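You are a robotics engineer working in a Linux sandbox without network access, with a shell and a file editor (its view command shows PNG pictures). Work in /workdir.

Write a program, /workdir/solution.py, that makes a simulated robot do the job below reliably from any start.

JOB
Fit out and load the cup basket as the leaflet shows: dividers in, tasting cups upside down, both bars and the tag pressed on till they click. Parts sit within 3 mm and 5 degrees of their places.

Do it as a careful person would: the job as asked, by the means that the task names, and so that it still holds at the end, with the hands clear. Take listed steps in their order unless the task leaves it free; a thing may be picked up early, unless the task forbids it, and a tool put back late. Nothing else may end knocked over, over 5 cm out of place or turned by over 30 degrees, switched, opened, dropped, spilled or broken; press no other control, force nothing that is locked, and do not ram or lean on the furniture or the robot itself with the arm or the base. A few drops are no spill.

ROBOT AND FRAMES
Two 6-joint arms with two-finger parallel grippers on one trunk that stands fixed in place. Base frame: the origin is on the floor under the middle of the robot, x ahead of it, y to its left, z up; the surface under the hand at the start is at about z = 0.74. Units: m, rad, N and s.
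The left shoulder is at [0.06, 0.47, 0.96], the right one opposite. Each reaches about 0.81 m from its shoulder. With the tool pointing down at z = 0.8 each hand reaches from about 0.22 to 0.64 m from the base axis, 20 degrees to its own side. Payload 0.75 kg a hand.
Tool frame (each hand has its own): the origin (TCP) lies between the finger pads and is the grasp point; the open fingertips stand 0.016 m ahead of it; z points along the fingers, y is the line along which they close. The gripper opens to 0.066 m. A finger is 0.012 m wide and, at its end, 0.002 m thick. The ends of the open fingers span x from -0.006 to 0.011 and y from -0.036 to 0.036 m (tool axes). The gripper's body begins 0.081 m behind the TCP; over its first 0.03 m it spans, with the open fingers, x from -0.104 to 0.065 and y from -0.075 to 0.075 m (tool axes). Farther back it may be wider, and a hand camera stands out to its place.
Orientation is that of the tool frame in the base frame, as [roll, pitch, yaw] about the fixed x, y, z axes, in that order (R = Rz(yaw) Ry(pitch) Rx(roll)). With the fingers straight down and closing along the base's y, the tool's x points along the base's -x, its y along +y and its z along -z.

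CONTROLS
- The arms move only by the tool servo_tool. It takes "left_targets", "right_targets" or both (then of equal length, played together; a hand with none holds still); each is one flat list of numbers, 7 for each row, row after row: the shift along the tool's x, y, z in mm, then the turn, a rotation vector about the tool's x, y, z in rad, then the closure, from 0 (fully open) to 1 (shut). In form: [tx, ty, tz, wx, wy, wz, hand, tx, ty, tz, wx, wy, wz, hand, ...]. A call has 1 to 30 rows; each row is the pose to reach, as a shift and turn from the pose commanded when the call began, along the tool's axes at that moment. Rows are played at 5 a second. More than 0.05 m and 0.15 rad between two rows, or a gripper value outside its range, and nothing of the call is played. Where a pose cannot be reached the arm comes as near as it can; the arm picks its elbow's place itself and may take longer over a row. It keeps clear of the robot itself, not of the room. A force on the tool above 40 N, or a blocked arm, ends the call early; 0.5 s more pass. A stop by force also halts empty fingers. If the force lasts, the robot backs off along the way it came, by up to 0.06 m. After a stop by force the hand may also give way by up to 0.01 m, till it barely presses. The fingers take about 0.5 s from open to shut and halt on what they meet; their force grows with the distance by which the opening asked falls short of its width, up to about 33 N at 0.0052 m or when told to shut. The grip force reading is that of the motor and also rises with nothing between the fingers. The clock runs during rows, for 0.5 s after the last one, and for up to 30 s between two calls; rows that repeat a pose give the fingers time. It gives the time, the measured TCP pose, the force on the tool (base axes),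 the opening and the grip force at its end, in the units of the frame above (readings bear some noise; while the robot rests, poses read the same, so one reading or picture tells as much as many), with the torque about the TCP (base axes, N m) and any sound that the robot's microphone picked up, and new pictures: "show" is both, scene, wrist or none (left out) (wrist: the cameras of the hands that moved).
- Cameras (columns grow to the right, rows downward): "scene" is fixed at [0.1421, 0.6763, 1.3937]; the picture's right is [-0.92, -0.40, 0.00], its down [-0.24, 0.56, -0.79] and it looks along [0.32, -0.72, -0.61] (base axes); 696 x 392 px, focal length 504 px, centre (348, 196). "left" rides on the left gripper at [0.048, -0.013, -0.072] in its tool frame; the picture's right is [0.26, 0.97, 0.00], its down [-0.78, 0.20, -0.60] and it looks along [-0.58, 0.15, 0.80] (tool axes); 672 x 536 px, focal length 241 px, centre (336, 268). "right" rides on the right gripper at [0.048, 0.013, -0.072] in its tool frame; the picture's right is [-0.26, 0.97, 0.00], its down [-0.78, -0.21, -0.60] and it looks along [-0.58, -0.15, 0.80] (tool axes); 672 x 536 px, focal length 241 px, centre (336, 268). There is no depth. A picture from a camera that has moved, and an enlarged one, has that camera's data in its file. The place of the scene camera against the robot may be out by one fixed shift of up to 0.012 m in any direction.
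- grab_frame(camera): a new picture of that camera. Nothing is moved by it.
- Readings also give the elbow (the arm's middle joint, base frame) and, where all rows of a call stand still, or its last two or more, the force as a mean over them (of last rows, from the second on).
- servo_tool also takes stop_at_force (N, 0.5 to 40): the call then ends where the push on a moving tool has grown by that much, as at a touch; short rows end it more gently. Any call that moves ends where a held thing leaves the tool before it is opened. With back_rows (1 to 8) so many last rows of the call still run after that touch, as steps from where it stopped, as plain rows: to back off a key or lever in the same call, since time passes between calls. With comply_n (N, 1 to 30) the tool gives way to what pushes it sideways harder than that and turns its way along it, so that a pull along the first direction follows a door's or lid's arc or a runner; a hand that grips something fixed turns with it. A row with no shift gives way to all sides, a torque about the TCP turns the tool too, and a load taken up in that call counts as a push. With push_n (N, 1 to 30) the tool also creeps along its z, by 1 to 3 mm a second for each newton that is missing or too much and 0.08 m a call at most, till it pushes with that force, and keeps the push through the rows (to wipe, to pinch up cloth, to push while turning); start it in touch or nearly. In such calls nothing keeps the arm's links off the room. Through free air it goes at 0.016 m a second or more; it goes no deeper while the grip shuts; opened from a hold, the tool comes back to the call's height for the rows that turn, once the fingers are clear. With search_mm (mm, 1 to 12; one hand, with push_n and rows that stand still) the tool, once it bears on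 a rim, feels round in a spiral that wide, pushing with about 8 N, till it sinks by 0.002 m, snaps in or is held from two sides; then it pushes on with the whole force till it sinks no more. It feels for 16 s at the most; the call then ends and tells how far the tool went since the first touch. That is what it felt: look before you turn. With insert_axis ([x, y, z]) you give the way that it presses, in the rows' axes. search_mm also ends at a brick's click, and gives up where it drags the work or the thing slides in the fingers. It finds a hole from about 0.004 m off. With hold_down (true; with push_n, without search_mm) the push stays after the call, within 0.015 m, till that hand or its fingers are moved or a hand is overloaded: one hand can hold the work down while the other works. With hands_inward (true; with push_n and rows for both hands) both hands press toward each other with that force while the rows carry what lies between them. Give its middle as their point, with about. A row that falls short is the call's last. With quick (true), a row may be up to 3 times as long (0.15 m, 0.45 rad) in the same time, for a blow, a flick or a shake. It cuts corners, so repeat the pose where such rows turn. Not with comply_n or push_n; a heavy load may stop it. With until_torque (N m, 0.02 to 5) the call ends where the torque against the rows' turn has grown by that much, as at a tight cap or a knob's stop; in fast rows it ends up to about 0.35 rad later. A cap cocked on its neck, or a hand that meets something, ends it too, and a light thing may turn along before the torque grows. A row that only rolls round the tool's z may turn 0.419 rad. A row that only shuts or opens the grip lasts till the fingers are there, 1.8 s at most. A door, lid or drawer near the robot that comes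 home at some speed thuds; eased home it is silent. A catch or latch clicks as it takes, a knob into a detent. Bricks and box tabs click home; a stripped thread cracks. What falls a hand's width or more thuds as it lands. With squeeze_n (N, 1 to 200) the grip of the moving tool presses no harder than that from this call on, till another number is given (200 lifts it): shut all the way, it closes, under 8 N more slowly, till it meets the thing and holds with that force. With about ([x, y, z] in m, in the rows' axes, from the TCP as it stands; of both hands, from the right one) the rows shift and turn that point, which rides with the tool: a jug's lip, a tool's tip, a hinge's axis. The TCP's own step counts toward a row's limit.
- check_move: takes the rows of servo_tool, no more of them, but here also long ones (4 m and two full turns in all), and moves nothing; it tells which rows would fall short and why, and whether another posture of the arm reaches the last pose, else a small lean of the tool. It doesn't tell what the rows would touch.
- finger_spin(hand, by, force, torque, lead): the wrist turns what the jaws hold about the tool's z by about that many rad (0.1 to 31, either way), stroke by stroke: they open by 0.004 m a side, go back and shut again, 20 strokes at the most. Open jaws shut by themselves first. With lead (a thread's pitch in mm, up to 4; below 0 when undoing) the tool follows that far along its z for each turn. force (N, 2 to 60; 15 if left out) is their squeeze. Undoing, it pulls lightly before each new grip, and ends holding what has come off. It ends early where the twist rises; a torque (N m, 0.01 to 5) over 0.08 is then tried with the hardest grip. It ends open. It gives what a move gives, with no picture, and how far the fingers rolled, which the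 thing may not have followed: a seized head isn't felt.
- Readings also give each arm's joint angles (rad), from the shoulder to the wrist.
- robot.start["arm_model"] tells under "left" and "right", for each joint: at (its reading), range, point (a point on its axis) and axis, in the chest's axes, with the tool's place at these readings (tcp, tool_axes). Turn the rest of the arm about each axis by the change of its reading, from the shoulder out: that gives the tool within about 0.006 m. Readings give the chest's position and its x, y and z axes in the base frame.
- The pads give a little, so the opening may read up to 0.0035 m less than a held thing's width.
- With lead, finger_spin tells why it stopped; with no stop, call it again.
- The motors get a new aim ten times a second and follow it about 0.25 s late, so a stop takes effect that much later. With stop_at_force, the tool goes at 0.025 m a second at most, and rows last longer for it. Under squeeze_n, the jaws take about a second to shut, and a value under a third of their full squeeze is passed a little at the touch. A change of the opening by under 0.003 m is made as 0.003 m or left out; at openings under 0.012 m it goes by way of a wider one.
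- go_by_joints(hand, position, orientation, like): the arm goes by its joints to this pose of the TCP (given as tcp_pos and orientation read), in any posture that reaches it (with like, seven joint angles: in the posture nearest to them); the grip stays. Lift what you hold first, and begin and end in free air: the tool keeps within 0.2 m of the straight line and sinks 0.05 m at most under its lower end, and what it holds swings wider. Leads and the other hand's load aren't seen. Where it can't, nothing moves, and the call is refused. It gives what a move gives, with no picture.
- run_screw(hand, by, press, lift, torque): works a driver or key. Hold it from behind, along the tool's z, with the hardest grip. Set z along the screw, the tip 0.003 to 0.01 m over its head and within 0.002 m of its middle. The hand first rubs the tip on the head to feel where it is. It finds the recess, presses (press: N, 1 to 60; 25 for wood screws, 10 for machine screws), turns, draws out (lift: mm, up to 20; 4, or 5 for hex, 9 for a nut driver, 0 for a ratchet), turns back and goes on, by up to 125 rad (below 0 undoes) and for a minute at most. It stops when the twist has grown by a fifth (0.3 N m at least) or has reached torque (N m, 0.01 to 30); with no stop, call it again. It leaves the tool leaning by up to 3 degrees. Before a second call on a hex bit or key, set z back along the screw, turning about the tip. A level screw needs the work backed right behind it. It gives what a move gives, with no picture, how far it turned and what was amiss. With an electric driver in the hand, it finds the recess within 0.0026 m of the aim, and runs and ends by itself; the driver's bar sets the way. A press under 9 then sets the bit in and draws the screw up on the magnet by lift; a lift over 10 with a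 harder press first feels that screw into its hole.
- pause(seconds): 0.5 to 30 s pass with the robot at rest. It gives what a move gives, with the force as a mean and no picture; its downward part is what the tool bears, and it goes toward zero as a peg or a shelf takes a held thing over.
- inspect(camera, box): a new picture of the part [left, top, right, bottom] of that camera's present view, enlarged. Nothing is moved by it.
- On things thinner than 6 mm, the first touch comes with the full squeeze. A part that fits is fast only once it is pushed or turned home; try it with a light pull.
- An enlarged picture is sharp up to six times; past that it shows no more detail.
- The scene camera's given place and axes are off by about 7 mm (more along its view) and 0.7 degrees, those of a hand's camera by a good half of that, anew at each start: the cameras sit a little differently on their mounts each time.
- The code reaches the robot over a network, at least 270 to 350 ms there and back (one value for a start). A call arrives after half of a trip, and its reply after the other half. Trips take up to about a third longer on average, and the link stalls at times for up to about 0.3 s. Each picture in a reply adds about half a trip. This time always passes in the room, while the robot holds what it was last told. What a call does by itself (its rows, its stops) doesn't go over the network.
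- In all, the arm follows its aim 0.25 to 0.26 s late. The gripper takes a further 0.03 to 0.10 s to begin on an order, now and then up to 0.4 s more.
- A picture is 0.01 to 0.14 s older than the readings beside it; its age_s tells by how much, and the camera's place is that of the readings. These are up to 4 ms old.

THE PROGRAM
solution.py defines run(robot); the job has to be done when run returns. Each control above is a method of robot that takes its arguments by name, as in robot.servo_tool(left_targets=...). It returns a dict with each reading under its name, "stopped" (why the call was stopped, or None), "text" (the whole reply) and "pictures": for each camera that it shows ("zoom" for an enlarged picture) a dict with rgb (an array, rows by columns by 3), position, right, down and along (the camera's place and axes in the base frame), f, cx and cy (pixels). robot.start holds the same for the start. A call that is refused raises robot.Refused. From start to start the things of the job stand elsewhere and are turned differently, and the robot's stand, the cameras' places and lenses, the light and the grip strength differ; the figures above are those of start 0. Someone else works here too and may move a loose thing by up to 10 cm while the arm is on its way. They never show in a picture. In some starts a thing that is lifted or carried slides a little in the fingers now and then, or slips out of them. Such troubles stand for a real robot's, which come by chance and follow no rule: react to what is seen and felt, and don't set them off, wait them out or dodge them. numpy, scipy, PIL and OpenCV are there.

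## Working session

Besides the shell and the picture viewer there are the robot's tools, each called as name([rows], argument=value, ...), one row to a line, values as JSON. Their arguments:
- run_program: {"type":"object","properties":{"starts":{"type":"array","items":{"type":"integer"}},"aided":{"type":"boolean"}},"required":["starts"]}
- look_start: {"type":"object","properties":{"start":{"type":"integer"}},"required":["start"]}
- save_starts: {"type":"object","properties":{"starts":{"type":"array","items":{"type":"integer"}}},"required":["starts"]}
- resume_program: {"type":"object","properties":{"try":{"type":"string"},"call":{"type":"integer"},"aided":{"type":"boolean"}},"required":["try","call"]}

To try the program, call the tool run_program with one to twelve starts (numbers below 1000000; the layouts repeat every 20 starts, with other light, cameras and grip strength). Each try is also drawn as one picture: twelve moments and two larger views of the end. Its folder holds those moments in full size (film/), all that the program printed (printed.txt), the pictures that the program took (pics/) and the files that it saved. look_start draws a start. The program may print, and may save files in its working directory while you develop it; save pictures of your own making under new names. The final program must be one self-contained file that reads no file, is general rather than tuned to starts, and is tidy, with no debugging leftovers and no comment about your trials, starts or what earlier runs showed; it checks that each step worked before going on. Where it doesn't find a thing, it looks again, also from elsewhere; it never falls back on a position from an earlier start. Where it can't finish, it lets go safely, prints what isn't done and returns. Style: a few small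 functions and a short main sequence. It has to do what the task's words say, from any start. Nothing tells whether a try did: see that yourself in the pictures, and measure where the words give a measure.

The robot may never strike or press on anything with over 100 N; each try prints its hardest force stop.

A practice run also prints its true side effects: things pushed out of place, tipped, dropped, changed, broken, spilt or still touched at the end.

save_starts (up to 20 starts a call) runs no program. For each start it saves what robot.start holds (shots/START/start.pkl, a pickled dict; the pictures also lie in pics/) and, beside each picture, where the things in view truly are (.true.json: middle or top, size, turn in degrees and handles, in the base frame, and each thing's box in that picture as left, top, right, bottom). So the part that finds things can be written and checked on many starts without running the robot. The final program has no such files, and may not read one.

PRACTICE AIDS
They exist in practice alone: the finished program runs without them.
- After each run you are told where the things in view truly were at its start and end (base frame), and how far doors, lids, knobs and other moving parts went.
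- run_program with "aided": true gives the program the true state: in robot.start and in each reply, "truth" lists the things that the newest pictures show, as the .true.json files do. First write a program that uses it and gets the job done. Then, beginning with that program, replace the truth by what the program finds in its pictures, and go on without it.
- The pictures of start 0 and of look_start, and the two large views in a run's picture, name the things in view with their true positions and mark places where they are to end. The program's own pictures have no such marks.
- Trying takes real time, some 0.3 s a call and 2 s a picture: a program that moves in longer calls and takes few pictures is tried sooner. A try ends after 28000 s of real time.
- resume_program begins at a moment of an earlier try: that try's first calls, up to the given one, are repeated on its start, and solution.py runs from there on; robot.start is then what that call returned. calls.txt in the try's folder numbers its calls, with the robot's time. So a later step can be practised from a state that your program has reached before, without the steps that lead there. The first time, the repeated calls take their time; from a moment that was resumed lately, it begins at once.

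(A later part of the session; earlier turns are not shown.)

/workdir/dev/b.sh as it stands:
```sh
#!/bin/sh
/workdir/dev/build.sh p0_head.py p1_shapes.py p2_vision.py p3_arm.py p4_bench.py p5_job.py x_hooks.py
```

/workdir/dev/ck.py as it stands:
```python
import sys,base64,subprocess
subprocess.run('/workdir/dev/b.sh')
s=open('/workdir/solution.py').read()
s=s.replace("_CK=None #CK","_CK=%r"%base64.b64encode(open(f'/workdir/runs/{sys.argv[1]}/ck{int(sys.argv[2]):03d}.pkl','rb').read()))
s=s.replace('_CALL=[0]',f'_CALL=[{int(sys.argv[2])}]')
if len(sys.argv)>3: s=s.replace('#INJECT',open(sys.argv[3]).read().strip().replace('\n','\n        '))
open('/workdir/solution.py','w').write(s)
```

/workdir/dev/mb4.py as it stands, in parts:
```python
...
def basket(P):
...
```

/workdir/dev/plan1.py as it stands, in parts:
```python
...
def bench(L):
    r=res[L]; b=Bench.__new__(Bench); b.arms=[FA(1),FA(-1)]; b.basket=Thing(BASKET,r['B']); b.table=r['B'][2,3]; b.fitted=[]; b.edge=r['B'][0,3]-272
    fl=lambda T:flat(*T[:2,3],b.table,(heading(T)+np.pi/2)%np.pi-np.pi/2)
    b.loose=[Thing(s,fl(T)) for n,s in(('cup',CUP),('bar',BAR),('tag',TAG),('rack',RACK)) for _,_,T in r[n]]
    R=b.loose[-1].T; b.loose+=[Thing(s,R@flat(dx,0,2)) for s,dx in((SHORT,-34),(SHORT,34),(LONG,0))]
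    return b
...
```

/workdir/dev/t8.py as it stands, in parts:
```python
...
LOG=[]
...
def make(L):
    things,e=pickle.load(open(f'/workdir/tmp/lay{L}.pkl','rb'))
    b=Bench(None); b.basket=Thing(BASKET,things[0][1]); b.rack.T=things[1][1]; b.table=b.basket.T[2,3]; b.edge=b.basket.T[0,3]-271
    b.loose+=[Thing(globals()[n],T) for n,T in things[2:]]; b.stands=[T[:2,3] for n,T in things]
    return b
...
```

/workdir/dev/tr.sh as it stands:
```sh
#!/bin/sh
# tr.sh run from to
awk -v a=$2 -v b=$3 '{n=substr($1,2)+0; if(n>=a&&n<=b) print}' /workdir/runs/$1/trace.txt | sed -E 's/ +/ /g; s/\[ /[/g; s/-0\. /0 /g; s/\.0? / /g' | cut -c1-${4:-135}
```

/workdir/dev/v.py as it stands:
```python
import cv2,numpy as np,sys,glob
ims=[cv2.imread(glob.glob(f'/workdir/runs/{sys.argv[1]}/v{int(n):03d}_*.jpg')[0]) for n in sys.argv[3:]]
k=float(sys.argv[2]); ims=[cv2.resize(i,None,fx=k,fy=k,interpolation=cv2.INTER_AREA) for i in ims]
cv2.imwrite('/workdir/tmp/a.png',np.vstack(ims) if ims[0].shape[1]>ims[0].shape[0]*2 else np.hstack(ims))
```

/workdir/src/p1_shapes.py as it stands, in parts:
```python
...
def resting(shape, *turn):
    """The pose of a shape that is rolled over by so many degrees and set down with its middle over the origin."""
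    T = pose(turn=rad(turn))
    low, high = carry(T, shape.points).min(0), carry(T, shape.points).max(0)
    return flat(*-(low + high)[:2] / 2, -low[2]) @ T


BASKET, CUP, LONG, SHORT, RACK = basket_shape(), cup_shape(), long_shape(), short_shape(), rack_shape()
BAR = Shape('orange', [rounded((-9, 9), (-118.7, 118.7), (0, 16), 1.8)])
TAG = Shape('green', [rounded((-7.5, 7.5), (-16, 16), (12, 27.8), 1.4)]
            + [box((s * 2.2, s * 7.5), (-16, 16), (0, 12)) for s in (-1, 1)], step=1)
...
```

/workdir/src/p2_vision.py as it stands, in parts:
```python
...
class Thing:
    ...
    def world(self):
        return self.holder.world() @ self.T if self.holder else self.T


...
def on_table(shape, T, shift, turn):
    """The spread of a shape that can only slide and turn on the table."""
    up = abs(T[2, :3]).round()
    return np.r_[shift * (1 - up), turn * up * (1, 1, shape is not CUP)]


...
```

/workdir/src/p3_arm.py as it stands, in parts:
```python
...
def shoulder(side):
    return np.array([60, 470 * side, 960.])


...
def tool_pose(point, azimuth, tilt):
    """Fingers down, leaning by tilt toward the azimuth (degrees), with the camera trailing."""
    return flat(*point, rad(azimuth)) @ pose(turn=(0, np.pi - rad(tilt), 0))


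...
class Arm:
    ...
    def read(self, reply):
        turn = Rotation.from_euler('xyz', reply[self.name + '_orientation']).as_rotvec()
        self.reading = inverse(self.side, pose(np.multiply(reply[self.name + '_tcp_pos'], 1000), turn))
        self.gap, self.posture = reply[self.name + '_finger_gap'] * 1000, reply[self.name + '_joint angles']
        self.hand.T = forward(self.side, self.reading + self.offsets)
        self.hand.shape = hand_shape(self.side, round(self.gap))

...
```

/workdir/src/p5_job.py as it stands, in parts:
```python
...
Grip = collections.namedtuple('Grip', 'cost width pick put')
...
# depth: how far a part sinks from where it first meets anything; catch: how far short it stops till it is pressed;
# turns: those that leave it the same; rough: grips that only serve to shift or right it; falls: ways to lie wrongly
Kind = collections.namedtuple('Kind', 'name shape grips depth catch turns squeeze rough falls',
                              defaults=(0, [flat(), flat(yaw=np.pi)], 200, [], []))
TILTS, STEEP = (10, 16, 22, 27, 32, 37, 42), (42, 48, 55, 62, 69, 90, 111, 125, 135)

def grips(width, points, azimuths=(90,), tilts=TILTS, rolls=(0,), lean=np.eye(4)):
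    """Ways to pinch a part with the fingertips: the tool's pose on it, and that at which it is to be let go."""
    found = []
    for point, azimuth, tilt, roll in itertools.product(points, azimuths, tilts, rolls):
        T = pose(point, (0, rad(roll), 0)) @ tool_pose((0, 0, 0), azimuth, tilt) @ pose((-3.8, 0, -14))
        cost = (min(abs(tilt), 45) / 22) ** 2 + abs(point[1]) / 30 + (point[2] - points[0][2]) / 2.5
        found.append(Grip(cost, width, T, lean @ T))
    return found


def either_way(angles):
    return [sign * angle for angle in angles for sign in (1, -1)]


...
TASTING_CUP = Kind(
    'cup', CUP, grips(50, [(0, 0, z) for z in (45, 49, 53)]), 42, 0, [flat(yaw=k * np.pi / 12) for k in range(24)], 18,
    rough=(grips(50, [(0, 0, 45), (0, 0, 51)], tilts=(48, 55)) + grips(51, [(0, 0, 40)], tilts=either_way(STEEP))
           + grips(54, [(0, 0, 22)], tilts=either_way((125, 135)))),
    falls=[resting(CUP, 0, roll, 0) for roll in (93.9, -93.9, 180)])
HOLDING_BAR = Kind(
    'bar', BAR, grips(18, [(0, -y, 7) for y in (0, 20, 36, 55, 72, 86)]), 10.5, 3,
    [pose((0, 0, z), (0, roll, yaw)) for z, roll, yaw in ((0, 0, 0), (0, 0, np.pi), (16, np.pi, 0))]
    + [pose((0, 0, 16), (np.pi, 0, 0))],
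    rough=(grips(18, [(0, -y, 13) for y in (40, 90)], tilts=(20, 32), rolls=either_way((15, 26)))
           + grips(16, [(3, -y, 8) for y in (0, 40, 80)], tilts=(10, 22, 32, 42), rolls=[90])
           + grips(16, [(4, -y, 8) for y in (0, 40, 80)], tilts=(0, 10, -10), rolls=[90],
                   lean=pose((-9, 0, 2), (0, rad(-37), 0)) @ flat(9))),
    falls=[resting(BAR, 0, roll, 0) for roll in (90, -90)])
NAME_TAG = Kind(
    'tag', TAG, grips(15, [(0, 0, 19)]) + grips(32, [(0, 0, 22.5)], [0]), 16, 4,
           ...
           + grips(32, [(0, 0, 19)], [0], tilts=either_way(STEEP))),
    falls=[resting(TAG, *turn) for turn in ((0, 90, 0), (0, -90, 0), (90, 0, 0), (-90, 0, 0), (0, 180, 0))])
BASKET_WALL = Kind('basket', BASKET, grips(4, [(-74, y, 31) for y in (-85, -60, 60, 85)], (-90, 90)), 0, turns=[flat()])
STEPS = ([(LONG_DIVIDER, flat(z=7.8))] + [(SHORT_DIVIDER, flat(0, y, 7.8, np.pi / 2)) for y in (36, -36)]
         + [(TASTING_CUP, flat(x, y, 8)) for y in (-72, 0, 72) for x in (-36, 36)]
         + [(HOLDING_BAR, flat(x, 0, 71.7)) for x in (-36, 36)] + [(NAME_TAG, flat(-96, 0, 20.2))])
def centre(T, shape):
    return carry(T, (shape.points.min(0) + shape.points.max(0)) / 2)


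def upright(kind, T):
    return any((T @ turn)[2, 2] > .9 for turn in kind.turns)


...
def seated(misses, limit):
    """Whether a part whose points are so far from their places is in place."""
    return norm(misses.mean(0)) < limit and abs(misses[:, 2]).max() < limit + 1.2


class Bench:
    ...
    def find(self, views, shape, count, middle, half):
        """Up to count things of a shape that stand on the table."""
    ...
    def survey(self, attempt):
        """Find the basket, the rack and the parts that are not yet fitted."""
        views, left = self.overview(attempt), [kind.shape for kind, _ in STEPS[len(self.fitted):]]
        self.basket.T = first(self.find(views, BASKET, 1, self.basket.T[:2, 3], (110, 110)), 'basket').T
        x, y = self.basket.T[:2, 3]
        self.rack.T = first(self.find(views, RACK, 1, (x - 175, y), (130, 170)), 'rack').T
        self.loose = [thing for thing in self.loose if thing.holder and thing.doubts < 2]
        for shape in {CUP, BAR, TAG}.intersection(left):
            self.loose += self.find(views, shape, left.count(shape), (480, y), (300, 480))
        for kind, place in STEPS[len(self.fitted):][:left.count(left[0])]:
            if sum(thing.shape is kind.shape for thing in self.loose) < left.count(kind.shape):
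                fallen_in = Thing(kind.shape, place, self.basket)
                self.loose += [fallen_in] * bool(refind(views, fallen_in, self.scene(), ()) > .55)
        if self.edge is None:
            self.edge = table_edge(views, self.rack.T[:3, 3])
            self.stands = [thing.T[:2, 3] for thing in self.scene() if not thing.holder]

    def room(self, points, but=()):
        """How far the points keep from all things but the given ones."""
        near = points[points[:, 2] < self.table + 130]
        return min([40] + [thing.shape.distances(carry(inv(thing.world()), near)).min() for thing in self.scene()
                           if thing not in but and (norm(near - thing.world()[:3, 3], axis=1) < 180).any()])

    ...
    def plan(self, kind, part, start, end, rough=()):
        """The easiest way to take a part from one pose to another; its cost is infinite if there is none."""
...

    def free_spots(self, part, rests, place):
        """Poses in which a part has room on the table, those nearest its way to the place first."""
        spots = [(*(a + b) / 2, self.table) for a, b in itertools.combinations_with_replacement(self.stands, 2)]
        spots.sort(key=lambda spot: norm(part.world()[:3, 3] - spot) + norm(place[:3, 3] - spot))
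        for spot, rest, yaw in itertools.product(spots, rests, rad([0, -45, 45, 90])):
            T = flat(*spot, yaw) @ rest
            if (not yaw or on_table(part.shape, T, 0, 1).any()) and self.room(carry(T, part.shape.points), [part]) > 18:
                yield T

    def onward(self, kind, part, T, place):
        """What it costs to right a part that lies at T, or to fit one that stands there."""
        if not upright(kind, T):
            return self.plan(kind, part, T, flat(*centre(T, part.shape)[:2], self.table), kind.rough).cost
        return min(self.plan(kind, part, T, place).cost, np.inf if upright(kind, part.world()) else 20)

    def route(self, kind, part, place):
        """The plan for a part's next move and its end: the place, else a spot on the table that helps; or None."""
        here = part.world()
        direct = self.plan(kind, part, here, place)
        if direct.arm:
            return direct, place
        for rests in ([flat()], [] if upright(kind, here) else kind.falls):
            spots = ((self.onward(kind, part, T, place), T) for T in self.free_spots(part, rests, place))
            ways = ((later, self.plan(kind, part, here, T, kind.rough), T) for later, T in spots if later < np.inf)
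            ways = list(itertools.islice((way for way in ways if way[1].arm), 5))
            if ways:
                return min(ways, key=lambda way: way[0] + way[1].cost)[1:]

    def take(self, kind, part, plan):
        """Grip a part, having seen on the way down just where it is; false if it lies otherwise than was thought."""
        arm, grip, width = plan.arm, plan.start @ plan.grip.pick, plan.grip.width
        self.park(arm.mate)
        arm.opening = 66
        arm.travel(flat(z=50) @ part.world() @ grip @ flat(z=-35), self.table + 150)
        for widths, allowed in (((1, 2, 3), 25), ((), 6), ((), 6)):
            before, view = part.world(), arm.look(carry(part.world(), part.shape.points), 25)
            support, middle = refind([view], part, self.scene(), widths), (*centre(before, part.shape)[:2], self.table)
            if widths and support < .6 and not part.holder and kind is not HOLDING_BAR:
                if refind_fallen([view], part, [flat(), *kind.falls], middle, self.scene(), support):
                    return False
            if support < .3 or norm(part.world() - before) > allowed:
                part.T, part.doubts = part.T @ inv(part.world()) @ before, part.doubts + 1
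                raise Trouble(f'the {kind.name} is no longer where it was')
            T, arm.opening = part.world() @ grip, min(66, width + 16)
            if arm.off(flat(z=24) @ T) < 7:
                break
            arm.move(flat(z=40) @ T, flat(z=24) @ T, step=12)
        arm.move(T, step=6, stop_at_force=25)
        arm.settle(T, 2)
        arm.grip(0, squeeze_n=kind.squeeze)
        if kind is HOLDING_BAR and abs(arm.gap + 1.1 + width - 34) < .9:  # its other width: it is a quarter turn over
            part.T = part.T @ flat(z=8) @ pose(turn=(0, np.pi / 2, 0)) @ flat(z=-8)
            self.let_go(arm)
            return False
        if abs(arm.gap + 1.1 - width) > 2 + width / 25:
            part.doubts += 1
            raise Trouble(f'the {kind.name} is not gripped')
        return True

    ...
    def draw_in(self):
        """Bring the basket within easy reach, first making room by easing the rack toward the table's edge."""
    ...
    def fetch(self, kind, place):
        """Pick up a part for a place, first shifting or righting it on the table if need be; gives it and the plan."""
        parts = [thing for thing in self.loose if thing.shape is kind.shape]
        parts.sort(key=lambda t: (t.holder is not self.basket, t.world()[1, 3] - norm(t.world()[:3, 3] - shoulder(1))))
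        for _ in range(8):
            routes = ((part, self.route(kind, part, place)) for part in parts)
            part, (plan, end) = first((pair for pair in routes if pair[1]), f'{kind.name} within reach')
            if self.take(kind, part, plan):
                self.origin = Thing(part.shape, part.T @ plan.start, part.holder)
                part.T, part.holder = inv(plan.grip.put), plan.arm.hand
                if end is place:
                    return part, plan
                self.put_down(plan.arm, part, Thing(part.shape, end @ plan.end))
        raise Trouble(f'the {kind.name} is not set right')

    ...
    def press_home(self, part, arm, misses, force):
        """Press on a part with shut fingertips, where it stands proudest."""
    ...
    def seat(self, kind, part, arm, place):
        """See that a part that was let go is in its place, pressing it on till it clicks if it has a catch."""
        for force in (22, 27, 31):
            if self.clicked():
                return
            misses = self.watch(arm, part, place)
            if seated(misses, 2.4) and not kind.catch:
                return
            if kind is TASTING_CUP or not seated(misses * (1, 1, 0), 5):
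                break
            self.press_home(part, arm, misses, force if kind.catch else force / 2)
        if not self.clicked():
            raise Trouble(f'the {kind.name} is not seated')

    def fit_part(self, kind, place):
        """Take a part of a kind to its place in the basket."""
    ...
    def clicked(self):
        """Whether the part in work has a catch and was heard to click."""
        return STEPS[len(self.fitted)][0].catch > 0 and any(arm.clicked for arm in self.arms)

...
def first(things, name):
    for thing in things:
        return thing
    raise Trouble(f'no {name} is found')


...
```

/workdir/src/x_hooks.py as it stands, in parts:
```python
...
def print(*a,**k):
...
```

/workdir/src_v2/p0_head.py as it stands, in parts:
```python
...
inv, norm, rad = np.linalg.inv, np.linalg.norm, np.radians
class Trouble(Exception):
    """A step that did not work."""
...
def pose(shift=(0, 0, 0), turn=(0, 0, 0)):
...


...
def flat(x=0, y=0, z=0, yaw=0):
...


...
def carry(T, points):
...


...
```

View /workdir/tmp/a.png

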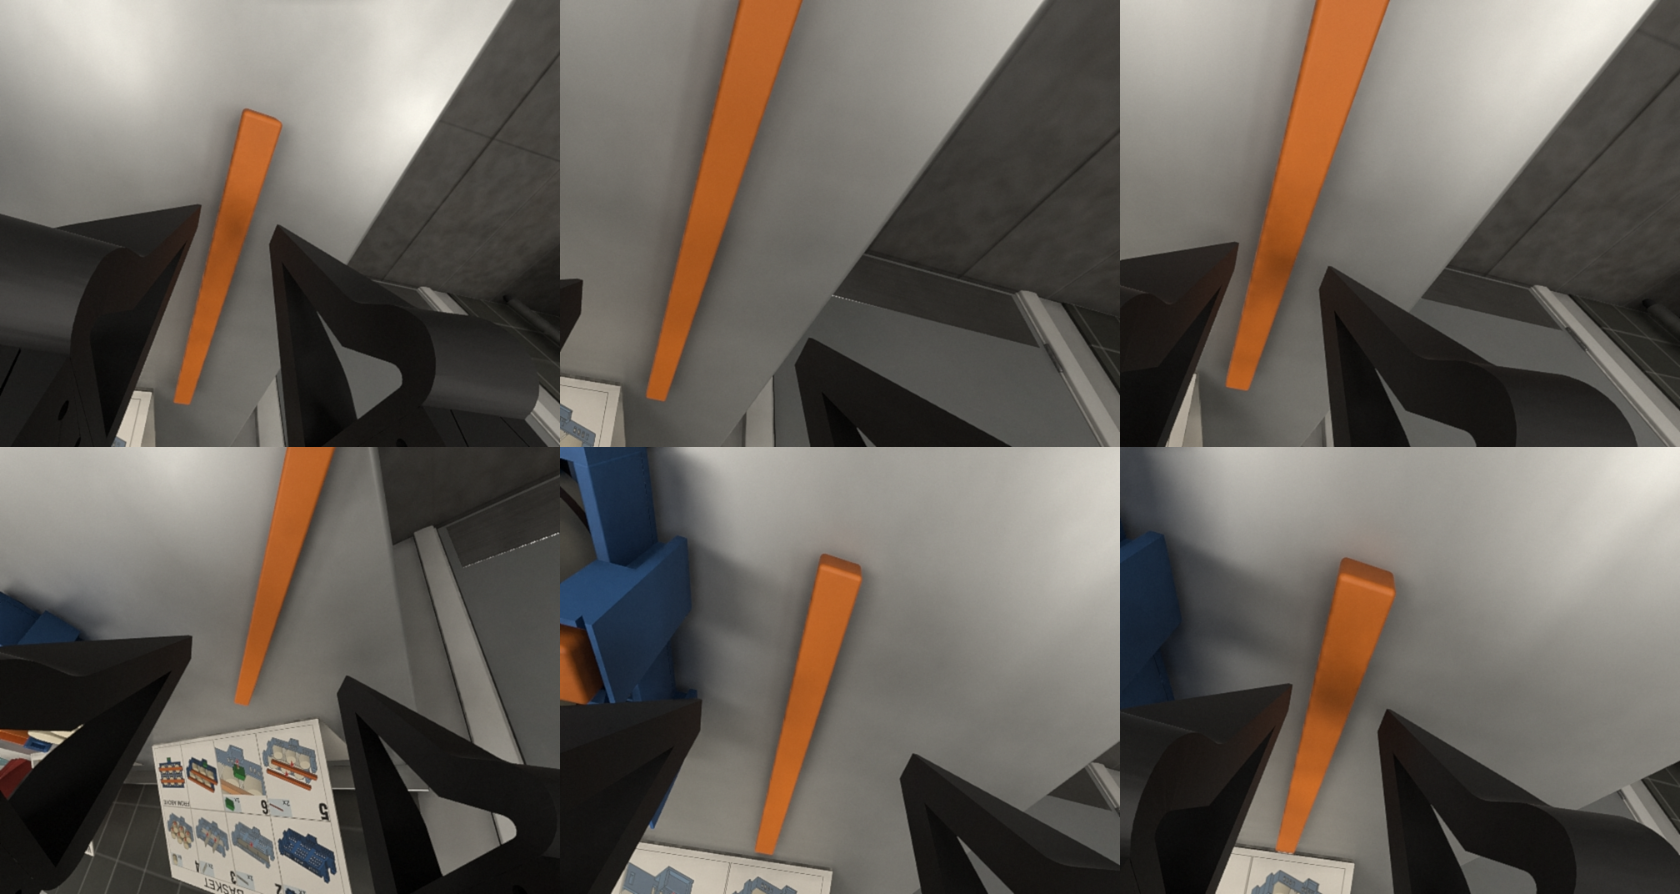

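```bash
cd /workdir; python - <<'E'
s=open('src/p5_job.py').read()
a=s.index('def grips('); b=s.index('def either_way')
s=s[:a]+'''def grips(width, points, azimuths=(90,), tilts=TILTS, rolls=(0,), leans=(0,)):
    """Ways to pinch a part with the fingertips: the tool's pose on it, and that at which it is to be let go.

    With a lean, the part is let go aslant and a little higher, and drops onto its face by itself.
    """
    found = []
    for point, azimuth, tilt, roll, lean in itertools.product(points, azimuths, tilts, rolls, leans):
        tool = tool_pose((0, 0, 0), azimuth, tilt) @ pose((-3.8, 0, -14))
        pick, put = (pose(point, (0, rad(roll + more), 0)) @ tool @ flat(z=-.4 * abs(more)) for more in (0, lean))
        cost = (min(abs(tilt), 45) / 22) ** 2 + abs(point[1]) / 30 + (point[2] - points[0][2]) / 2.5
        found.append(Grip(cost, width, pick, put))
    return found


'''+s[b:]
a=s.index('HOLDING_BAR = '); b=s.index('NAME_TAG = ')
s=s[:a]+'''HOLDING_BAR = Kind(
    'bar', BAR, grips(18, [(0, -y, 7) for y in (0, 20, 36, 55, 72, 86)]), 10.5, 3,
    rough=(grips(18, [(0, -y, 13) for y in (40, 90)], tilts=(20, 32), rolls=either_way((15, 26)))
           + [grip for width, x, z, roll in ((16, 4, 8, 90), (16, -4, 8, -90), (18, 0, 5, 180))
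              for grip in grips(width, [(x, -y, z) for y in (0, 40, 80)], [90], (0, 12, 24, 36), [roll], (0, -35, 35))]),
    falls=[resting(BAR, 0, roll, 0) for roll in (90, -90)])
'''+s[b:]
s=s.replace('''def upright(kind, T):
    return any((T @ turn)[2, 2] > .9 for turn in kind.turns)
''','''def upright(T):
    return T[2, 2] > .9


def rolled(T, angle):
    """A bar's pose, rolled about its length."""
    return T @ flat(z=8) @ pose(turn=(0, rad(angle), 0)) @ flat(z=-8)
''').replace('upright(kind, ','upright(')
s=s.replace("part.T = part.T @ flat(z=8) @ pose(turn=(0, np.pi / 2, 0)) @ flat(z=-8)","part.T = rolled(part.T, 90)")
s=s.replace('''            if kind is TASTING_CUP or not seated(misses * (1, 1, 0), 5):
                break
            self.press_home(part, arm, misses, force if kind.catch else force / 2)
        if not self.clicked():
''','''            if kind is TASTING_CUP or not seated(misses * (1, 1, 0), 5):
                raise Trouble(f'the {kind.name} is beside its place')
            self.press_home(part, arm, misses, force if kind.catch else force / 2)
        if not self.clicked():
            if kind is HOLDING_BAR and seated(misses, 3):  # it looks the same upside down, but does not click so
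                part.T = rolled(part.T, 180)
''')
s=s.replace('''            self.loose += self.find(views, shape, left.count(shape), (480, y), (300, 480))
''','''            missing = left.count(shape) - sum(thing.shape is shape for thing in self.loose)
            self.loose += self.find(views, shape, missing, (480, y), (300, 480))
''')
open('src/p5_job.py','w').write(s)
E
dev/b.sh; cat dev/t11.py dev/par.sh
```

```text
from t8 import *
import os
K={'c':TASTING_CUP,'b':HOLDING_BAR,'t':NAME_TAG}[os.environ['K']]; RIM=int(os.environ.get('RIM',0))
for L in map(int,sys.argv[1:]):
    rng=np.random.default_rng(L+100*int(os.environ.get('S',0))); b=make(L)
    if b.basket.T[0,3]>535: b.draw_in()
    n=rng.choice([i for i,(k,_) in enumerate(STEPS) if k is K])
    for kind,place in STEPS[:n]: b.fit_part(kind,place)
    kind,place=STEPS[n]; part,plan=b.fetch(kind,b.basket.T@place); O=b.origin.T; part.holder=None
    for _ in range(200):
        rest=kind.falls[-1] if RIM else kind.falls[rng.integers(min(len(kind.falls),2 if K is not NAME_TAG else 4))]
        yaw=heading(O)+rng.normal()*.3 if K is HOLDING_BAR else rng.uniform(-3.14,3.14)
        part.T=flat(*centre(O,part.shape)[:2]+rng.normal(size=2)*22,b.table,yaw)@rest
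        if b.room(carry(part.T,part.shape.points),[part])>6: break
    LOG.clear(); t=time.time(); c=centre(part.T,part.shape)[:2].round(); d=np.degrees(np.arctan2(-part.T[1,2],-part.T[0,2])).round()
    try:
        for kind,place in STEPS[n:]:
            if kind is K: b.fit_part(kind,place)
    except Trouble as e: LOG.append(str(e))
    print(L,n,c,d,*LOG,round(time.time()-t),'s',flush=True)
#!/bin/sh
export OMP_NUM_THREADS=1 OPENBLAS_NUM_THREADS=1; cd /workdir/dev
python $1 0 1 2 3 4 5 6 7 8 9 > ../tmp/o1 2>&1 & python $1 10 11 12 13 14 15 16 17 18 19 > ../tmp/o2 2>&1; wait; cat ../tmp/o1 ../tmp/o2
```

```bash
cd /workdir; cat dev/t8.py; cat > dev/t12.py <<'E'
from t8 import *
for L in map(int,sys.argv[1:]):
  for n in (9,10):
    b=make(L)
    if b.basket.T[0,3]>535: b.draw_in()
    for kind,place in STEPS[:n]: b.fit_part(kind,place)
    kind,place=STEPS[n]; part,plan=b.fetch(kind,b.basket.T@place); part.holder=b.basket; part.T=rolled(place,180)
    LOG.clear(); t=time.time()
    try: b.fit_part(kind,place)
    except Trouble as e: LOG.append(str(e))
    print(L,n,*LOG,round(time.time()-t),'s',flush=True)
E
dev/par.sh t12.py | cut -c1-170; K=b dev/par.sh t11.py | cut -c1-170
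```

```text
from core import *
import core
N={id(v):k for k,v in list(globals().items()) if isinstance(v,Shape)}
LOG=[]
class A:
    def __init__(s,r,n): s.side=1 if n=='left' else -1; s.name=n[0]; s.clicked=False; s.hand=Thing(hand_shape(s.side,20),np.eye(4))
    def move(s,*g,**k): s.hand.T=g[-1]; s.top=max(T[2,3] for T in g)
    def settle(s,*a): pass
core.Arm=A
def take(b,kind,part,p):
    g=p.grip.pick; p.arm.hand.T=part.world()@p.start@g
    LOG.append(f"{kind.name[0]}{p.arm.name.upper()}{np.degrees(np.arccos(-g[2,2])):.0f}{'/%.0f'%g[1,3] if abs(g[1,3])>8 and kind is not TASTING_CUP else ''}:{p.cost:.0f}")
    return True
Bench.take=take; Bench.let_go=lambda b,a:None
def lower(b,kind,part,arm,place): arm.hand.T=b.basket.T@place@inv(part.T)
Bench.lower=lower; Bench.seat=lambda *a:None
def make(L):
    things,e=pickle.load(open(f'/workdir/tmp/lay{L}.pkl','rb'))
    b=Bench(None); b.basket=Thing(BASKET,things[0][1]); b.rack.T=things[1][1]; b.table=b.basket.T[2,3]; b.edge=b.basket.T[0,3]-271
    b.loose+=[Thing(globals()[n],T) for n,T in things[2:]]; b.stands=[T[:2,3] for n,T in things]
    return b
if __name__=='__main__':
  for L in map(int,sys.argv[1:]):
    b=make(L); B0=b.basket.T; R0=b.rack.T; LOG.clear(); t=time.time()
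    if B0[0,3]>535: b.draw_in()
    LOG.append('|')
    try:
        for kind,place in STEPS: b.fit_part(kind,place)
    except Trouble as e: LOG.append(str(e))
    print(L,b.basket.T[:2,3].round(),round(norm(b.rack.T-R0)),*LOG,round(time.time()-t),flush=True)
0 9 bR168/-79:18 bR90:11 bR32/-40:5 9 s
0 10 no bar within reach is found 10 s
1 9 bL168:13 bR90:11 bL22/-38:5 12 s
1 10 bL168/-79:17 bR90:11 bL16/-86:8 16 s
2 9 bL168/-39:13 bL90/-39:13 bL10/-35:2 9 s
2 10 bL168/-79:19 bL90:11 bL37/-41:5 10 s
3 9 bL168:12 bL90:11 bL10/-19:2 7 s
3 10 bL168:12 bL90:11 bL10/-35:2 8 s
4 9 bL168/-79:14 bL90/-76:14 bL16/-36:3 8 s
4 10 no bar within reach is found 10 s
5 9 bL180/-76:15 bL90/-76:15 bL16/-36:2 10 s
5 10 bL168/-79:20 bL90:14 bL32/-40:6 12 s
6 9 bR168/-79:20 bR90:11 bR37/-41:5 9 s
6 10 no bar within reach is found 8 s
7 9 bR168/-39:13 bR90/-36:12 bR10/-35:3 8 s
7 10 bR168/-79:20 bR90/-76:14 bR37/-41:6 12 s
8 9 bL16/-20:5 8 s
8 10 no bar within reach is found 8 s
9 9 bL168/-39:13 bR90:11 bL32/-40:4 10 s
9 10 bL168/-79:16 bR90:11 bL32/-40:4 11 s
10 9 bL16/-86:7 8 s
10 10 no bar within reach is found 9 s
11 9 bR168/-79:16 bR90:11 bR32/-40:4 8 s
11 10 bL168/-79:19 bL90:12 bL27/-39:7 9 s
12 9 bR168/-79:16 bR90:12 bR16/-36:5 9 s
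12 10 no bar within reach is found 10 s
13 9 bL16:4 8 s
13 10 bL168/-79:18 bL90:12 bL32/-40:5 15 s
14 9 bR168/-79:16 bR90:11 bR10/-85:7 9 s
14 10 no bar within reach is found 9 s
15 9 bL27:5 7 s
15 10 no bar within reach is found 9 s
16 9 bL180:11 bR90:11 bL10/-19:2 8 s
16 10 bL168/-39:14 bR90:11 bL16/-36:3 9 s
17 9 bL168/-39:13 bR90:11 bL27/-39:3 7 s
17 10 bL168/-79:19 bR90:11 bL37/-41:5 9 s
18 9 bL10/-35:5 6 s
18 10 bL168/-79:18 bL90:11 bL32/-40:5 10 s
19 9 bL168/-79:15 bL90/-79:16 bL16/-36:3 10 s
19 10 no bar within reach is found 11 s
0 10 [514. 292.] -90.0 bL90/-39:13 bL37/-41:5 3 s
1 9 [471. 243.] 98.0 bL90/-39:13 bL10/-35:2 bL22/-38:5 1 s
2 10 [510. 312.] 77.0 bL90:11 bL37/-41:5 1 s
3 10 [576. 452.] 34.0 bL90:11 bL10/-35:2 0 s
4 10 [554. 232.] -93.0 bL90:12 bL32/-76:9 2 s
5 10 [459. 265.] -87.0 bL90:14 bL32/-40:6 2 s
6 9 [ 433. -284.] -39.0 bR90:11 bR37/-41:5 bL10:1 bL42/-43:8 1 s
7 10 [541. 204.] -85.0 bL90/-79:17 bL32/-90:11 2 s
8 10 [456. 237.] 67.0 bL90:11 bL37/-41:7 1 s
9 9 [ 509. -270.] -76.0 bR90:11 bR37/-41:5 bL16/-36:7 1 s
10 10 [551. 243.] -102.0 bL90/-39:13 bL42/-43:12 3 s
11 9 [ 547. -301.] 122.0 bR90:12 bR22/-38:5 bL10/-85:10 1 s
12 10 [497. 308.] 118.0 bL90:11 bL37/-41:6 1 s
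13 10 [609. 336.] -149.0 bL90:12 bL32/-40:5 2 s
14 9 [ 580. -356.] -79.0 bR90:11 bR27/-39:4 bL10:1 bL42/-43:7 1 s
15 10 [550. 308.] -72.0 bL90:12 bL32/-76:10 3 s
16 10 [412. 402.] -34.0 bL90:11 bL16/-20:3 1 s
17 10 [562. 247.] -84.0 bL90:12 bL37/-41:5 4 s
18 10 [496. 296.] 116.0 bL90:11 bL32/-40:5 1 s
19 10 [454. 246.] 152.0 bL90:11 bL37/-41:7 1 s
```

```bash
cd /workdir; python - <<'E'
s=open('src/p5_job.py').read()
s=s.replace('''def upright(T):
    return T[2, 2] > .9
''','''def tumble(T):
    """0 for a part that stands as it should, 1 for one on its side, 2 for one that is wrong way up."""
    return round(1 - T[2, 2])
''')
a=s.index('    def onward('); b=s.index('            spots = ((self.onward')
s=s[:a]+'''    def onward(self, kind, part, T, place):
        """What it costs to set a part that lies at T more upright, or to fit one that stands there."""
        if tumble(T):
            ends = [flat(*centre(T, part.shape)[:2], self.table) @ rest for rest in kind.rests if tumble(rest) < tumble(T)]
            return min(self.plan(kind, part, T, end, kind.rough).cost for end in ends)
        return min(self.plan(kind, part, T, place).cost, 20 if tumble(part.world()) else np.inf)

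    def route(self, kind, part, place):
        """The plan for a part's next move and its end: the place, else a spot on the table that helps; or None."""
        here = part.world()
        direct = self.plan(kind, part, here, place)
        if direct.arm:
            return direct, place
        for level in range(tumble(here) + 1):
            rests = [rest for rest in kind.rests if tumble(rest) == level]
'''+s[b:]
s=s.replace("rough falls',\n                              defaults=(0, [flat(), flat(yaw=np.pi)], 200, [], []))","rough rests',\n                              defaults=(0, [flat(), flat(yaw=np.pi)], 200, [], [flat()]))")
s=s.replace("falls: ways to lie wrongly","rests: ways to lie")
s=s.replace("falls=[resting(CUP, 0, roll, 0) for roll in (93.9, -93.9, 180)])","rests=[flat()] + [resting(CUP, 0, roll, 0) for roll in (93.9, -93.9, 180)])")
s=s.replace("falls=[resting(BAR, 0, roll, 0) for roll in (90, -90)])","rests=[flat()] + [resting(BAR, 0, roll, 0) for roll in (90, -90, 180)])")
s=s.replace("falls=[resting(TAG, *turn) for turn in ((0, 90, 0), (0, -90, 0), (90, 0, 0), (-90, 0, 0), (0, 180, 0))])","rests=[flat()] + [resting(TAG, x, y, 0) for x, y in ((0, 90), (0, -90), (90, 0), (-90, 0), (0, 180))])")
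s=s.replace("[flat(), *kind.falls]","kind.rests")
s=s.replace("(0, 12, 24, 36), [roll]","(0, 12, 24, 34, 42), [roll]")
s=s.replace('''        parts.sort(key=lambda t: (t.holder is not self.basket, t.world()[1, 3] - norm(t.world()[:3, 3] - shoulder(1))))
''','''        parts = [thing for thing in parts if thing.holder is self.basket] or parts
        parts.sort(key=lambda thing: thing.world()[1, 3] - norm(thing.world()[:3, 3] - shoulder(1)))
''')
open('src/p5_job.py','w').write(s)
E
sed -i 's/kind.falls/kind.rests[1:]/g' dev/t11.py; grep -n "falls\|upright(" src/*.py; dev/b.sh; dev/par.sh t12.py | cut -c1-170 | awk '$2==10 || /no/'; K=c RIM=1 dev/par.sh t11.py | cut -c1-110;  K=t RIM=1 dev/par.sh t11.py | cut -c1-110
```

```text
0 10 bL146/-45:5 bR180:11 bR90:11 bR37/-91:12 29 s
1 10 bL168/-79:17 bR90:11 bL16/-86:8 16 s
2 10 bL168/-79:19 bL90:11 bL37/-41:5 10 s
3 10 bL168:12 bL90:11 bL10/-35:2 7 s
4 10 bL156/-82:7 bL180:11 bL90:11 bL32/-40:8 20 s
5 10 bL168/-79:20 bL90:14 bL32/-40:6 12 s
6 10 bL146/-85:7 bR180:11 bR90:11 bR42/-93:13 23 s
7 10 bR168/-79:20 bR90/-76:14 bR37/-41:6 14 s
8 10 bL146/-85:6 bL180:11 bL90:11 bL37/-41:7 32 s
9 10 bL168/-79:16 bR90:11 bL32/-40:4 15 s
10 10 bL138/-87:10 bR180:11 bR90/-79:18 bL37/-91:13 28 s
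11 10 bL168/-79:19 bL90:12 bL27/-39:7 9 s
12 10 bL156/-82:6 bL180:11 bL90:11 bL37/-41:6 23 s
13 9 bL156/-42:4 bR180:1 bR180:0 bR180:0 bR180:0 bR180:0 bR180:0 bR180:0 the bar is not set right 96 s
13 10 bL168/-79:18 bL90:12 bL32/-40:5 14 s
14 10 bL156/-82:7 bL168/-39:13 bL90:12 bL32/-40:8 25 s
15 9 no bar within reach is found 13 s
15 10 bL146/-45:8 bL180/-76:14 bL90:11 bL37/-41:7 33 s
16 10 bL168/-39:14 bR90:11 bL16/-36:3 11 s
17 10 bL168/-79:19 bR90:11 bL37/-41:5 13 s
18 10 bL168/-79:18 bL90:11 bL32/-40:5 12 s
19 10 bL156/-82:7 bL180:11 bL90:11 bL37/-41:7 29 s
0 8 [445. 213.] 97.0 cL135:5 cR42:6 cL22:4 20 s
1 5 [ 404. -142.] -18.0 cR135:5 cR42:6 cL10:1 cL22:3 cL10:2 cL10:3 5 s
2 8 [381. 227.] 107.0 cL135:5 cL55:7 cL16:4 12 s
3 7 [462. 363.] 85.0 cL125:14 cL42:6 cL10:1 cL10:1 11 s
4 7 [504. 248.] -176.0 cL125:9 cL55:8 cL10:2 cL27:5 7 s
5 7 [468. 232.] -69.0 cL135:12 cL55:8 cL10:2 cL16:4 8 s
6 5 [ 290. -123.] 124.0 cR135:5 cR48:7 cL27:3 cL32:5 cL10:2 cL27:5 5 s
7 8 [382. 159.] -37.0 cL135:6 cL42:6 cL32:7 10 s
8 7 [524. 222.] 134.0 cL10:2 cL135:6 cL42:9 cL16:5 9 s
9 5 [ 312. -133.] 103.0 cL135:8 cR42:6 cL10:1 cL22:3 cL10:2 cL10:3 6 s
10 7 [551. 243.] 75.0 cL135:7 cR48:7 cL42:9 cL32:7 15 s
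11 3 [ 600. -201.] 180.0 cR135:6 cR135:6 cR135:6 cR135:6 cR135:6 cR135:6 cR135:6 cR135:6 the cup is not set ri
12 6 [571. 222.] -19.0 cL135:5 cR48:8 cL32:5 cL10:2 cL16:4 13 s
13 8 [421. 272.] -52.0 cL135:5 cL55:7 cL16:3 8 s
14 3 [ 560. -246.] 130.0 cR135:8 cR55:10 cR10:3 cR32:7 cR27:3 cL32:5 cL10:2 cL27:5 6 s
15 8 [413. 209.] -66.0 cL135:6 cL55:8 cL27:5 11 s
16 6 [587. 337.] 155.0 cL125:7 cR42:7 cL16:2 cL10:2 cL10:2 9 s
17 7 [495. 205.] -95.0 cL135:5 cR48:7 cL32:5 cL16:4 13 s
18 8 [450. 220.] -102.0 cL135:11 cL55:8 cL16:3 10 s
19 6 [564. 213.] -27.0 cL125:8 cL48:7 cL32:5 cL10:2 cL16:5 13 s
Still running in the background as job /tmp/bash_jobs.1000/7dc348bf952a (pid 7790).
```

```bash
cd /workdir; kill -- -$(cat /tmp/bash_jobs.1000/7dc348bf952a/pid); python - <<'E'
s=open('src/p5_job.py').read()
a=s.index('    def free_spots('); b=s.index('    def take(')
s=s[:a]+'''    def free_spots(self, part, rests, place):
        """Spots on the table where a part has room to rest in one of the given ways, those nearest its way first."""
        points = [(*(a + b) / 2, self.table) for a, b in itertools.combinations_with_replacement(self.stands, 2)]
        points.sort(key=lambda point: norm(part.world()[:3, 3] - point) + norm(place[:3, 3] - point))
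        for point, rest, yaw in itertools.product(points, rests, rad([0, -45, 45, 90])):
            spot = flat(*point, yaw)
            if not yaw or on_table(part.shape, rest, 0, 1).any():
                if self.room(carry(spot @ rest, part.shape.points), [part]) > 18:
                    yield spot, rest

    def onward(self, kind, part, spot, rest, place):
        """What it costs to fit a part that rests on a spot, after righting it there."""
        if not tumble(rest):
            return min(self.plan(kind, part, spot, place).cost, 20 if tumble(part.world()) else np.inf)
        ways = [(self.plan(kind, part, spot @ rest, spot @ better, kind.rough), better)
                for better in kind.rests if tumble(better) < tumble(rest)]
        return min((plan.cost + self.onward(kind, part, spot, better, place) for plan, better in ways if plan.arm),
                   default=np.inf)

    def route(self, kind, part, place):
        """The plan for a part's next move and its end: the place, else a spot on the table that helps; or None."""
        here = part.world()
        direct = self.plan(kind, part, here, place)
        if direct.arm:
            return direct, place
        for level in range(tumble(here) + 1):
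            spots = self.free_spots(part, [rest for rest in kind.rests if tumble(rest) == level], place)
            plans = ((self.plan(kind, part, here, spot @ rest, kind.rough), spot, rest) for spot, rest in spots)
            ways = ((plan.cost + self.onward(kind, part, spot, rest, place), plan, spot @ rest)
                    for plan, spot, rest in plans if plan.arm)
            ways = list(itertools.islice((way for way in ways if way[0] < np.inf), 5))
            if ways:
                return min(ways, key=lambda way: way[0])[1:]

'''+s[b:]
open('src/p5_job.py','w').write(s)
E
dev/b.sh; timeout 570 dev/par.sh t12.py | cut -c1-170 
```

```text
0 9 bL180/-76:16 bL90/-76:15 bL16/-20:2 11 s
0 10 bL168/-79:18 bL90:12 bL32/-40:5 8 s
1 9 bL168:12 bL90/-39:13 bL10/-35:2 8 s
1 10 bL168/-79:17 bL90:11 bL32/-40:5 8 s
2 9 bL180/-76:15 bL90:13 bL10/-35:2 8 s
2 10 bL168/-79:19 bL90:11 bL37/-41:5 6 s
3 9 bL168:12 bL90:11 bL10/-19:2 7 s
3 10 bL168:12 bL90:11 bL10/-35:2 6 s
4 9 bL180/-76:18 bL90:13 bL22/-38:3 8 s
4 10 bL146/-85:6 bL180:11 bL90:11 bL42/-43:7 16 s
5 9 bL180/-76:15 bL90/-76:15 bL16/-36:2 9 s
5 10 bL168/-79:20 bL90:11 bL37/-41:6 7 s
6 9 bL180/-76:16 bL90/-36:14 bL22/-38:3 9 s
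6 10 bL146/-85:7 bL180:11 bL90:11 bL42/-43:8 16 s
7 9 bR180/-76:15 bR90:11 bR16/-36:2 7 s
7 10 bR168/-79:20 bR90:11 bR37/-41:6 8 s
8 9 bL180/-76:15 bL90:12 bL22/-38:3 11 s
8 10 bL146/-85:6 bL180/-76:14 bL90:11 bL37/-41:7 18 s
9 9 bL168:12 bL90:11 bL10/-35:2 9 s
9 10 bL168/-79:17 bL90:11 bL27/-39:5 8 s
10 9 bL168/-79:16 bL90/-39:13 bL27/-39:4 10 s
10 10 bL146/-85:10 bL180:11 bL90:11 bL42/-43:12 16 s
11 9 bR168/-79:16 bR90:12 bR32/-40:4 7 s
11 10 bL168/-79:19 bL90/-39:13 bL27/-39:7 8 s
12 9 bR168/-39:18 bR90:12 bR27/-39:3 7 s
12 10 bL146/-85:6 bL180:11 bL90:11 bL37/-41:6 16 s
13 9 bL168:13 bL90:11 bL10/-35:2 7 s
13 10 bL168/-79:17 bL90:11 bL27/-39:5 7 s
14 9 bL168/-39:14 bL90:11 bL22/-38:3 8 s
14 10 bL146/-85:6 bL180:11 bL90:11 bL42/-43:7 15 s
15 9 bL168/-79:14 bL90/-76:14 bL16/-36:3 13 s
15 10 bL146/-85:7 bL180:11 bL90:11 bL37/-41:7 19 s
16 9 bL180:11 bL90:11 bL10/-19:2 9 s
16 10 bL168/-39:14 bL90:11 bL16/-36:3 6 s
17 9 bL168/-39:13 bR90:11 bL27/-39:3 8 s
17 10 bL168/-79:19 bL90:11 bL37/-41:6 8 s
18 9 bL180/-36:18 bL90:13 bL16/-20:2 12 s
18 10 bL168/-79:18 bL90:11 bL32/-40:5 9 s
19 9 bR168/-79:16 bR90:11 bR27/-39:4 9 s
19 10 bR138/-87:8 bR180:11 bR90:11 bR42/-43:10 19 s
```

```bash
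cd /workdir; head -3 runs/032_start61/calls.txt | cut -c1-150; grep -E "^ *47[3-6]" runs/032_start61/calls.txt | cut -c1-150; cat > tmp/inj2.py <<'E'
bench.loose=[t for t in bench.loose if t.holder or t.shape is not BAR]
for t in bench.loose:
    if t.shape is BAR: t.T=rolled(t.T,180)
for kind,place in STEPS[len(bench.fitted):][:1]: bench.fit_part(kind,place)
return
E
python dev/ck.py 032_start61 475 tmp/inj2.py
```

```text
1 1.7 s go_by_joints
2 4.3 s go_by_joints
3 8.0 s servo_tool
473 1026.7 s grab_frame
474 1032.0 s servo_tool
475 1032.3 s grab_frame
476 1040.9 s servo_tool
```

resume_program(try="032_start61", call=475)

```text
start 61: the program ran to its end; ended at 1689 s after 247 calls; force stops 2, the hardest at 50 N; side effects: none; picture: runs/033_start61/film.png
truly, at the start (base frame, m): 
truly, at the end (base frame, m): short divider middle [0.544, 0.044, 0.769], turned -9.0 degrees; short divider middle [0.554, 0.116, 0.769], turned -9.0 degrees; tasting cup middle [0.593, 0.155, 0.779], turned 29.0 degrees; tasting cup middle [0.523, 0.158, 0.779], turned 152.0 degrees; tasting cup middle [0.587, 0.074, 0.779], turned 68.0 degrees; tasting cup middle [0.512, 0.086, 0.779], turned 127.0 degrees; tasting cup middle [0.575, 0.004, 0.779], turned 88.0 degrees; tasting cup middle [0.504, 0.016, 0.779], turned 104.0 degrees; hold-down bar middle [0.513, 0.086, 0.82], turned -99.0 degrees; hold-down bar middle [0.589, 0.378, 0.749], turned 0.0 degrees; colour tag middle [0.312, 0.254, 0.754], turned 126.0 degrees; filter cover middle [0.39, -0.47, 0.767], turned -86.0 degrees; clogged mesh sleeve middle [0.39, -0.64, 0.776], turned 90.0 degrees; orange scrap tray middle [0.56, -0.34, 0.755], turned -90.0 degrees; filter body middle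 [0.54, -0.54, 0.781], turned -90.0 degrees
Trouble: the bar is no longer where it was
Trouble: the bar is no longer where it was
Trouble: the bar is not gripped
Trouble: the bar is not gripped
Trouble: the bar is not gripped
Trouble: the bar is not gripped
Trouble: the bar is not gripped
Trouble: the bar is not gripped
Not done: bar, tag
cpu 43
```

```bash
cd /workdir; dev/tr.sh 033_start61 470 620 170; python dev/v.py 033_start61 .7 478 495
```

```text
[475] STEP 10 cpu 1
[478] refind 0 0 [0 0 0 0 0 0.]
[478] take bar [564.3 86.9] left up [0 0 -1.] tilt 168 g -79 w 18 cost 16.3 gap 65.8
[478] PRINT Trouble: the bar is no longer where it was
[493] survey B [550.1 75.5 740.4] edge 294 RACK[351 99] TAG[312 249]
[493] STEP 10 cpu 10
[496] refind 20 20 [-0.3 -1.5 0 0 0 -0.3]
[496] take bar [585 70.2] right up [0 0 -1.] tilt 138 g -87 w 18 cost 11.5 gap 66.1
[496] PRINT Trouble: the bar is no longer where it was
[512] survey B [549.4 75 740.4] edge 294 RACK[350 98] BAR[590 373] TAG[312 249]
[512] STEP 10 cpu 22
[515] refind 52 52 [-1.8 2.7 0 0 0 0.1]
[518] refind 37 37 [2.1 -2.6 0 0 0 0.1]
[521] refind 47 47 [0.9 1.2 0 0 0 0.1]
[530] take bar [588.8 374 ] left up [0 0 1.] tilt 10 g 1 w 18 cost 0.4 gap 0.0
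[530] PRINT Trouble: the bar is not gripped
[549] survey B [549.2 76.5 740.4] edge 294 RACK[350 98] BAR[590 373] TAG[311 249]
[549] STEP 10 cpu 25
[552] refind 47 47 [-0.9 1.4 0 0 0 0.3]
[556] refind 61 61 [0.9 -1.8 0 0 0 -0.1]
[558] refind 69 69 [0.1 -0.3 0 0 0 0 ]
[566] take bar [590.2 373.1] left up [0 0 1.] tilt 10 g 1 w 18 cost 0.4 gap 0.0
[566] PRINT Trouble: the bar is not gripped
[586] survey B [549.7 75.7 740.4] edge 294 RACK[351 99] BAR[590 373] TAG[313 251]
[586] STEP 10 cpu 30
[590] refind 40 40 [2.3 -3.1 0 0 0 0.5]
[594] refind 32 32 [-2.1 4.1 0 0 0 -0.2]
[596] refind 45 45 [-0.3 1.5 0 0 0 0.1]
[604] take bar [593 373.2] left up [0 0 1.] tilt 10 g 1 w 18 cost 0.4 gap 0.0
[604] PRINT Trouble: the bar is not grippedTraceback (most recent call last):
  File "/workdir/dev/v.py", line 2, in <module>
    ims=[cv2.imread(glob.glob(f'/workdir/runs/{sys.argv[1]}/v{int(n):03d}_*.jpg')[0]) for n in sys.argv[3:]]
                    ~~~~~~~~~~~~~~~~~~~~~~~~~~~~~~~~~~~~~~~~~~~~~~~~~~~~~~~~~~~~~^^^
IndexError: list index out of range
```

```bash
cd /workdir; grep stop runs/033_start61/trace.txt | cut -c1-200; head -4 runs/033_start61/log.txt | cut -c1-160; grep -E "^47[0-9] " runs/032_start61/log.txt | cut -c1-160; sed -n '383,390p;470,480p' runs/033_start61/calls.txt; echo; sed -n '383,390p;470,480p' runs/032_start61/calls.txt; wc -l runs/032_start61/calls.txt; ls runs/033_start61/film
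```

```text
476 servo_tool right [] rows 22 tcp [ 296.6 -376.4 1032.5] F [-1.6, -0.6, -1.2] gap 0.0661 0.1 stopped None 
477 servo_tool left [] rows 24 tcp [ 250.1  243.2 1103.3] F [-0.7, 3.5, -1.6] gap 0.0658 0.1 stopped None 
479 servo_tool left [] rows 30 tcp [ 250.1  241.7 1101.6] F [-1.0, 3.4, -0.7] gap 0.0658 0.0 stopped None 
480 servo_tool left [] rows 10 tcp [ 250.8  315.6 1135. ] F [0.0, 0.9, -1.7] gap 0.0658 0.1 stopped None 
470 servo_tool right [] rows 17 tcp [ 477.8 -180.5 1052. ] F [-2.0, -1.7, -1.9] gap 0.0661 0.1 stopped None 
472 servo_tool right [] rows 20 tcp [ 350.3  -35.4 1053.7] F [-5.7, -6.0, -2.7] gap 0.0661 0.1 stopped None 
474 servo_tool right [] rows 21 tcp [353.5  70.9 916.3] F [5.4, 9.4, 0.5] gap 0.0661 0.0 stopped None 
476 servo_tool right [] rows 22 tcp [ 298.  -374.1 1032.2] F [-1.2, -0.9, -1.2] gap 0.0661 0.1 stopped None 
477 servo_tool left [] rows 20 tcp [557.8 146.7 903. ] F [4.7, -2.4, 0.6] gap 0.0661 0.0 stopped None 
479 servo_tool left [] rows 9 tcp [556.4 127.8 845.2] F [4.0, -1.5, -1.2] gap 0.0339 0.1 stopped None 
383 826.5 s grab_frame
384 831.7 s servo_tool
385 832.1 s grab_frame
386 837.5 s servo_tool
387 841.7 s servo_tool
388 842.1 s inspect
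389 845.0 s servo_tool
390 845.4 s inspect
470 1015.4 s servo_tool
471 1015.7 s grab_frame
472 1020.7 s servo_tool
473 1021.0 s grab_frame
474 1026.3 s servo_tool
475 1026.6 s grab_frame
476 1038.6 s servo_tool
477 1040.2 s servo_tool
478 1040.6 s inspect
479 1041.9 s servo_tool
480 1044.7 s servo_tool

383 826.5 s grab_frame
384 831.7 s servo_tool
385 832.1 s grab_frame
386 837.5 s servo_tool
387 841.7 s servo_tool
388 842.1 s inspect
389 845.0 s servo_tool
390 845.4 s inspect
470 1021.0 s servo_tool
471 1021.4 s grab_frame
472 1026.4 s servo_tool
473 1026.7 s grab_frame
474 1032.0 s servo_tool
475 1032.3 s grab_frame
476 1040.9 s servo_tool
477 1045.8 s servo_tool
478 1046.1 s inspect
479 1048.9 s servo_tool
480 1049.3 s inspect
874 runs/032_start61/calls.txt
00_832s.png
01_876s.png
02_972s.png
03_1026s.png
04_1083s.png
05_1146s.png
06_1275s.png
07_1346s.png
08_1416s.png
09_1491s.png
10_1662s.png
11_1689s.png
```

```bash
cd /workdir; python -c "
import cv2,numpy as np,glob
fs=sorted(glob.glob('runs/033_start61/film/*.png'))[:4]
ims=[cv2.imread(f) for f in fs]; print(ims[0].shape)
ims=[cv2.resize(i,None,fx=600/i.shape[1],fy=600/i.shape[1],interpolation=cv2.INTER_AREA) for i in ims]
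cv2.imwrite('tmp/a.png',np.vstack([np.hstack(ims[:2]),np.hstack(ims[2:])]))"
```

```text
(400, 640, 3)
```

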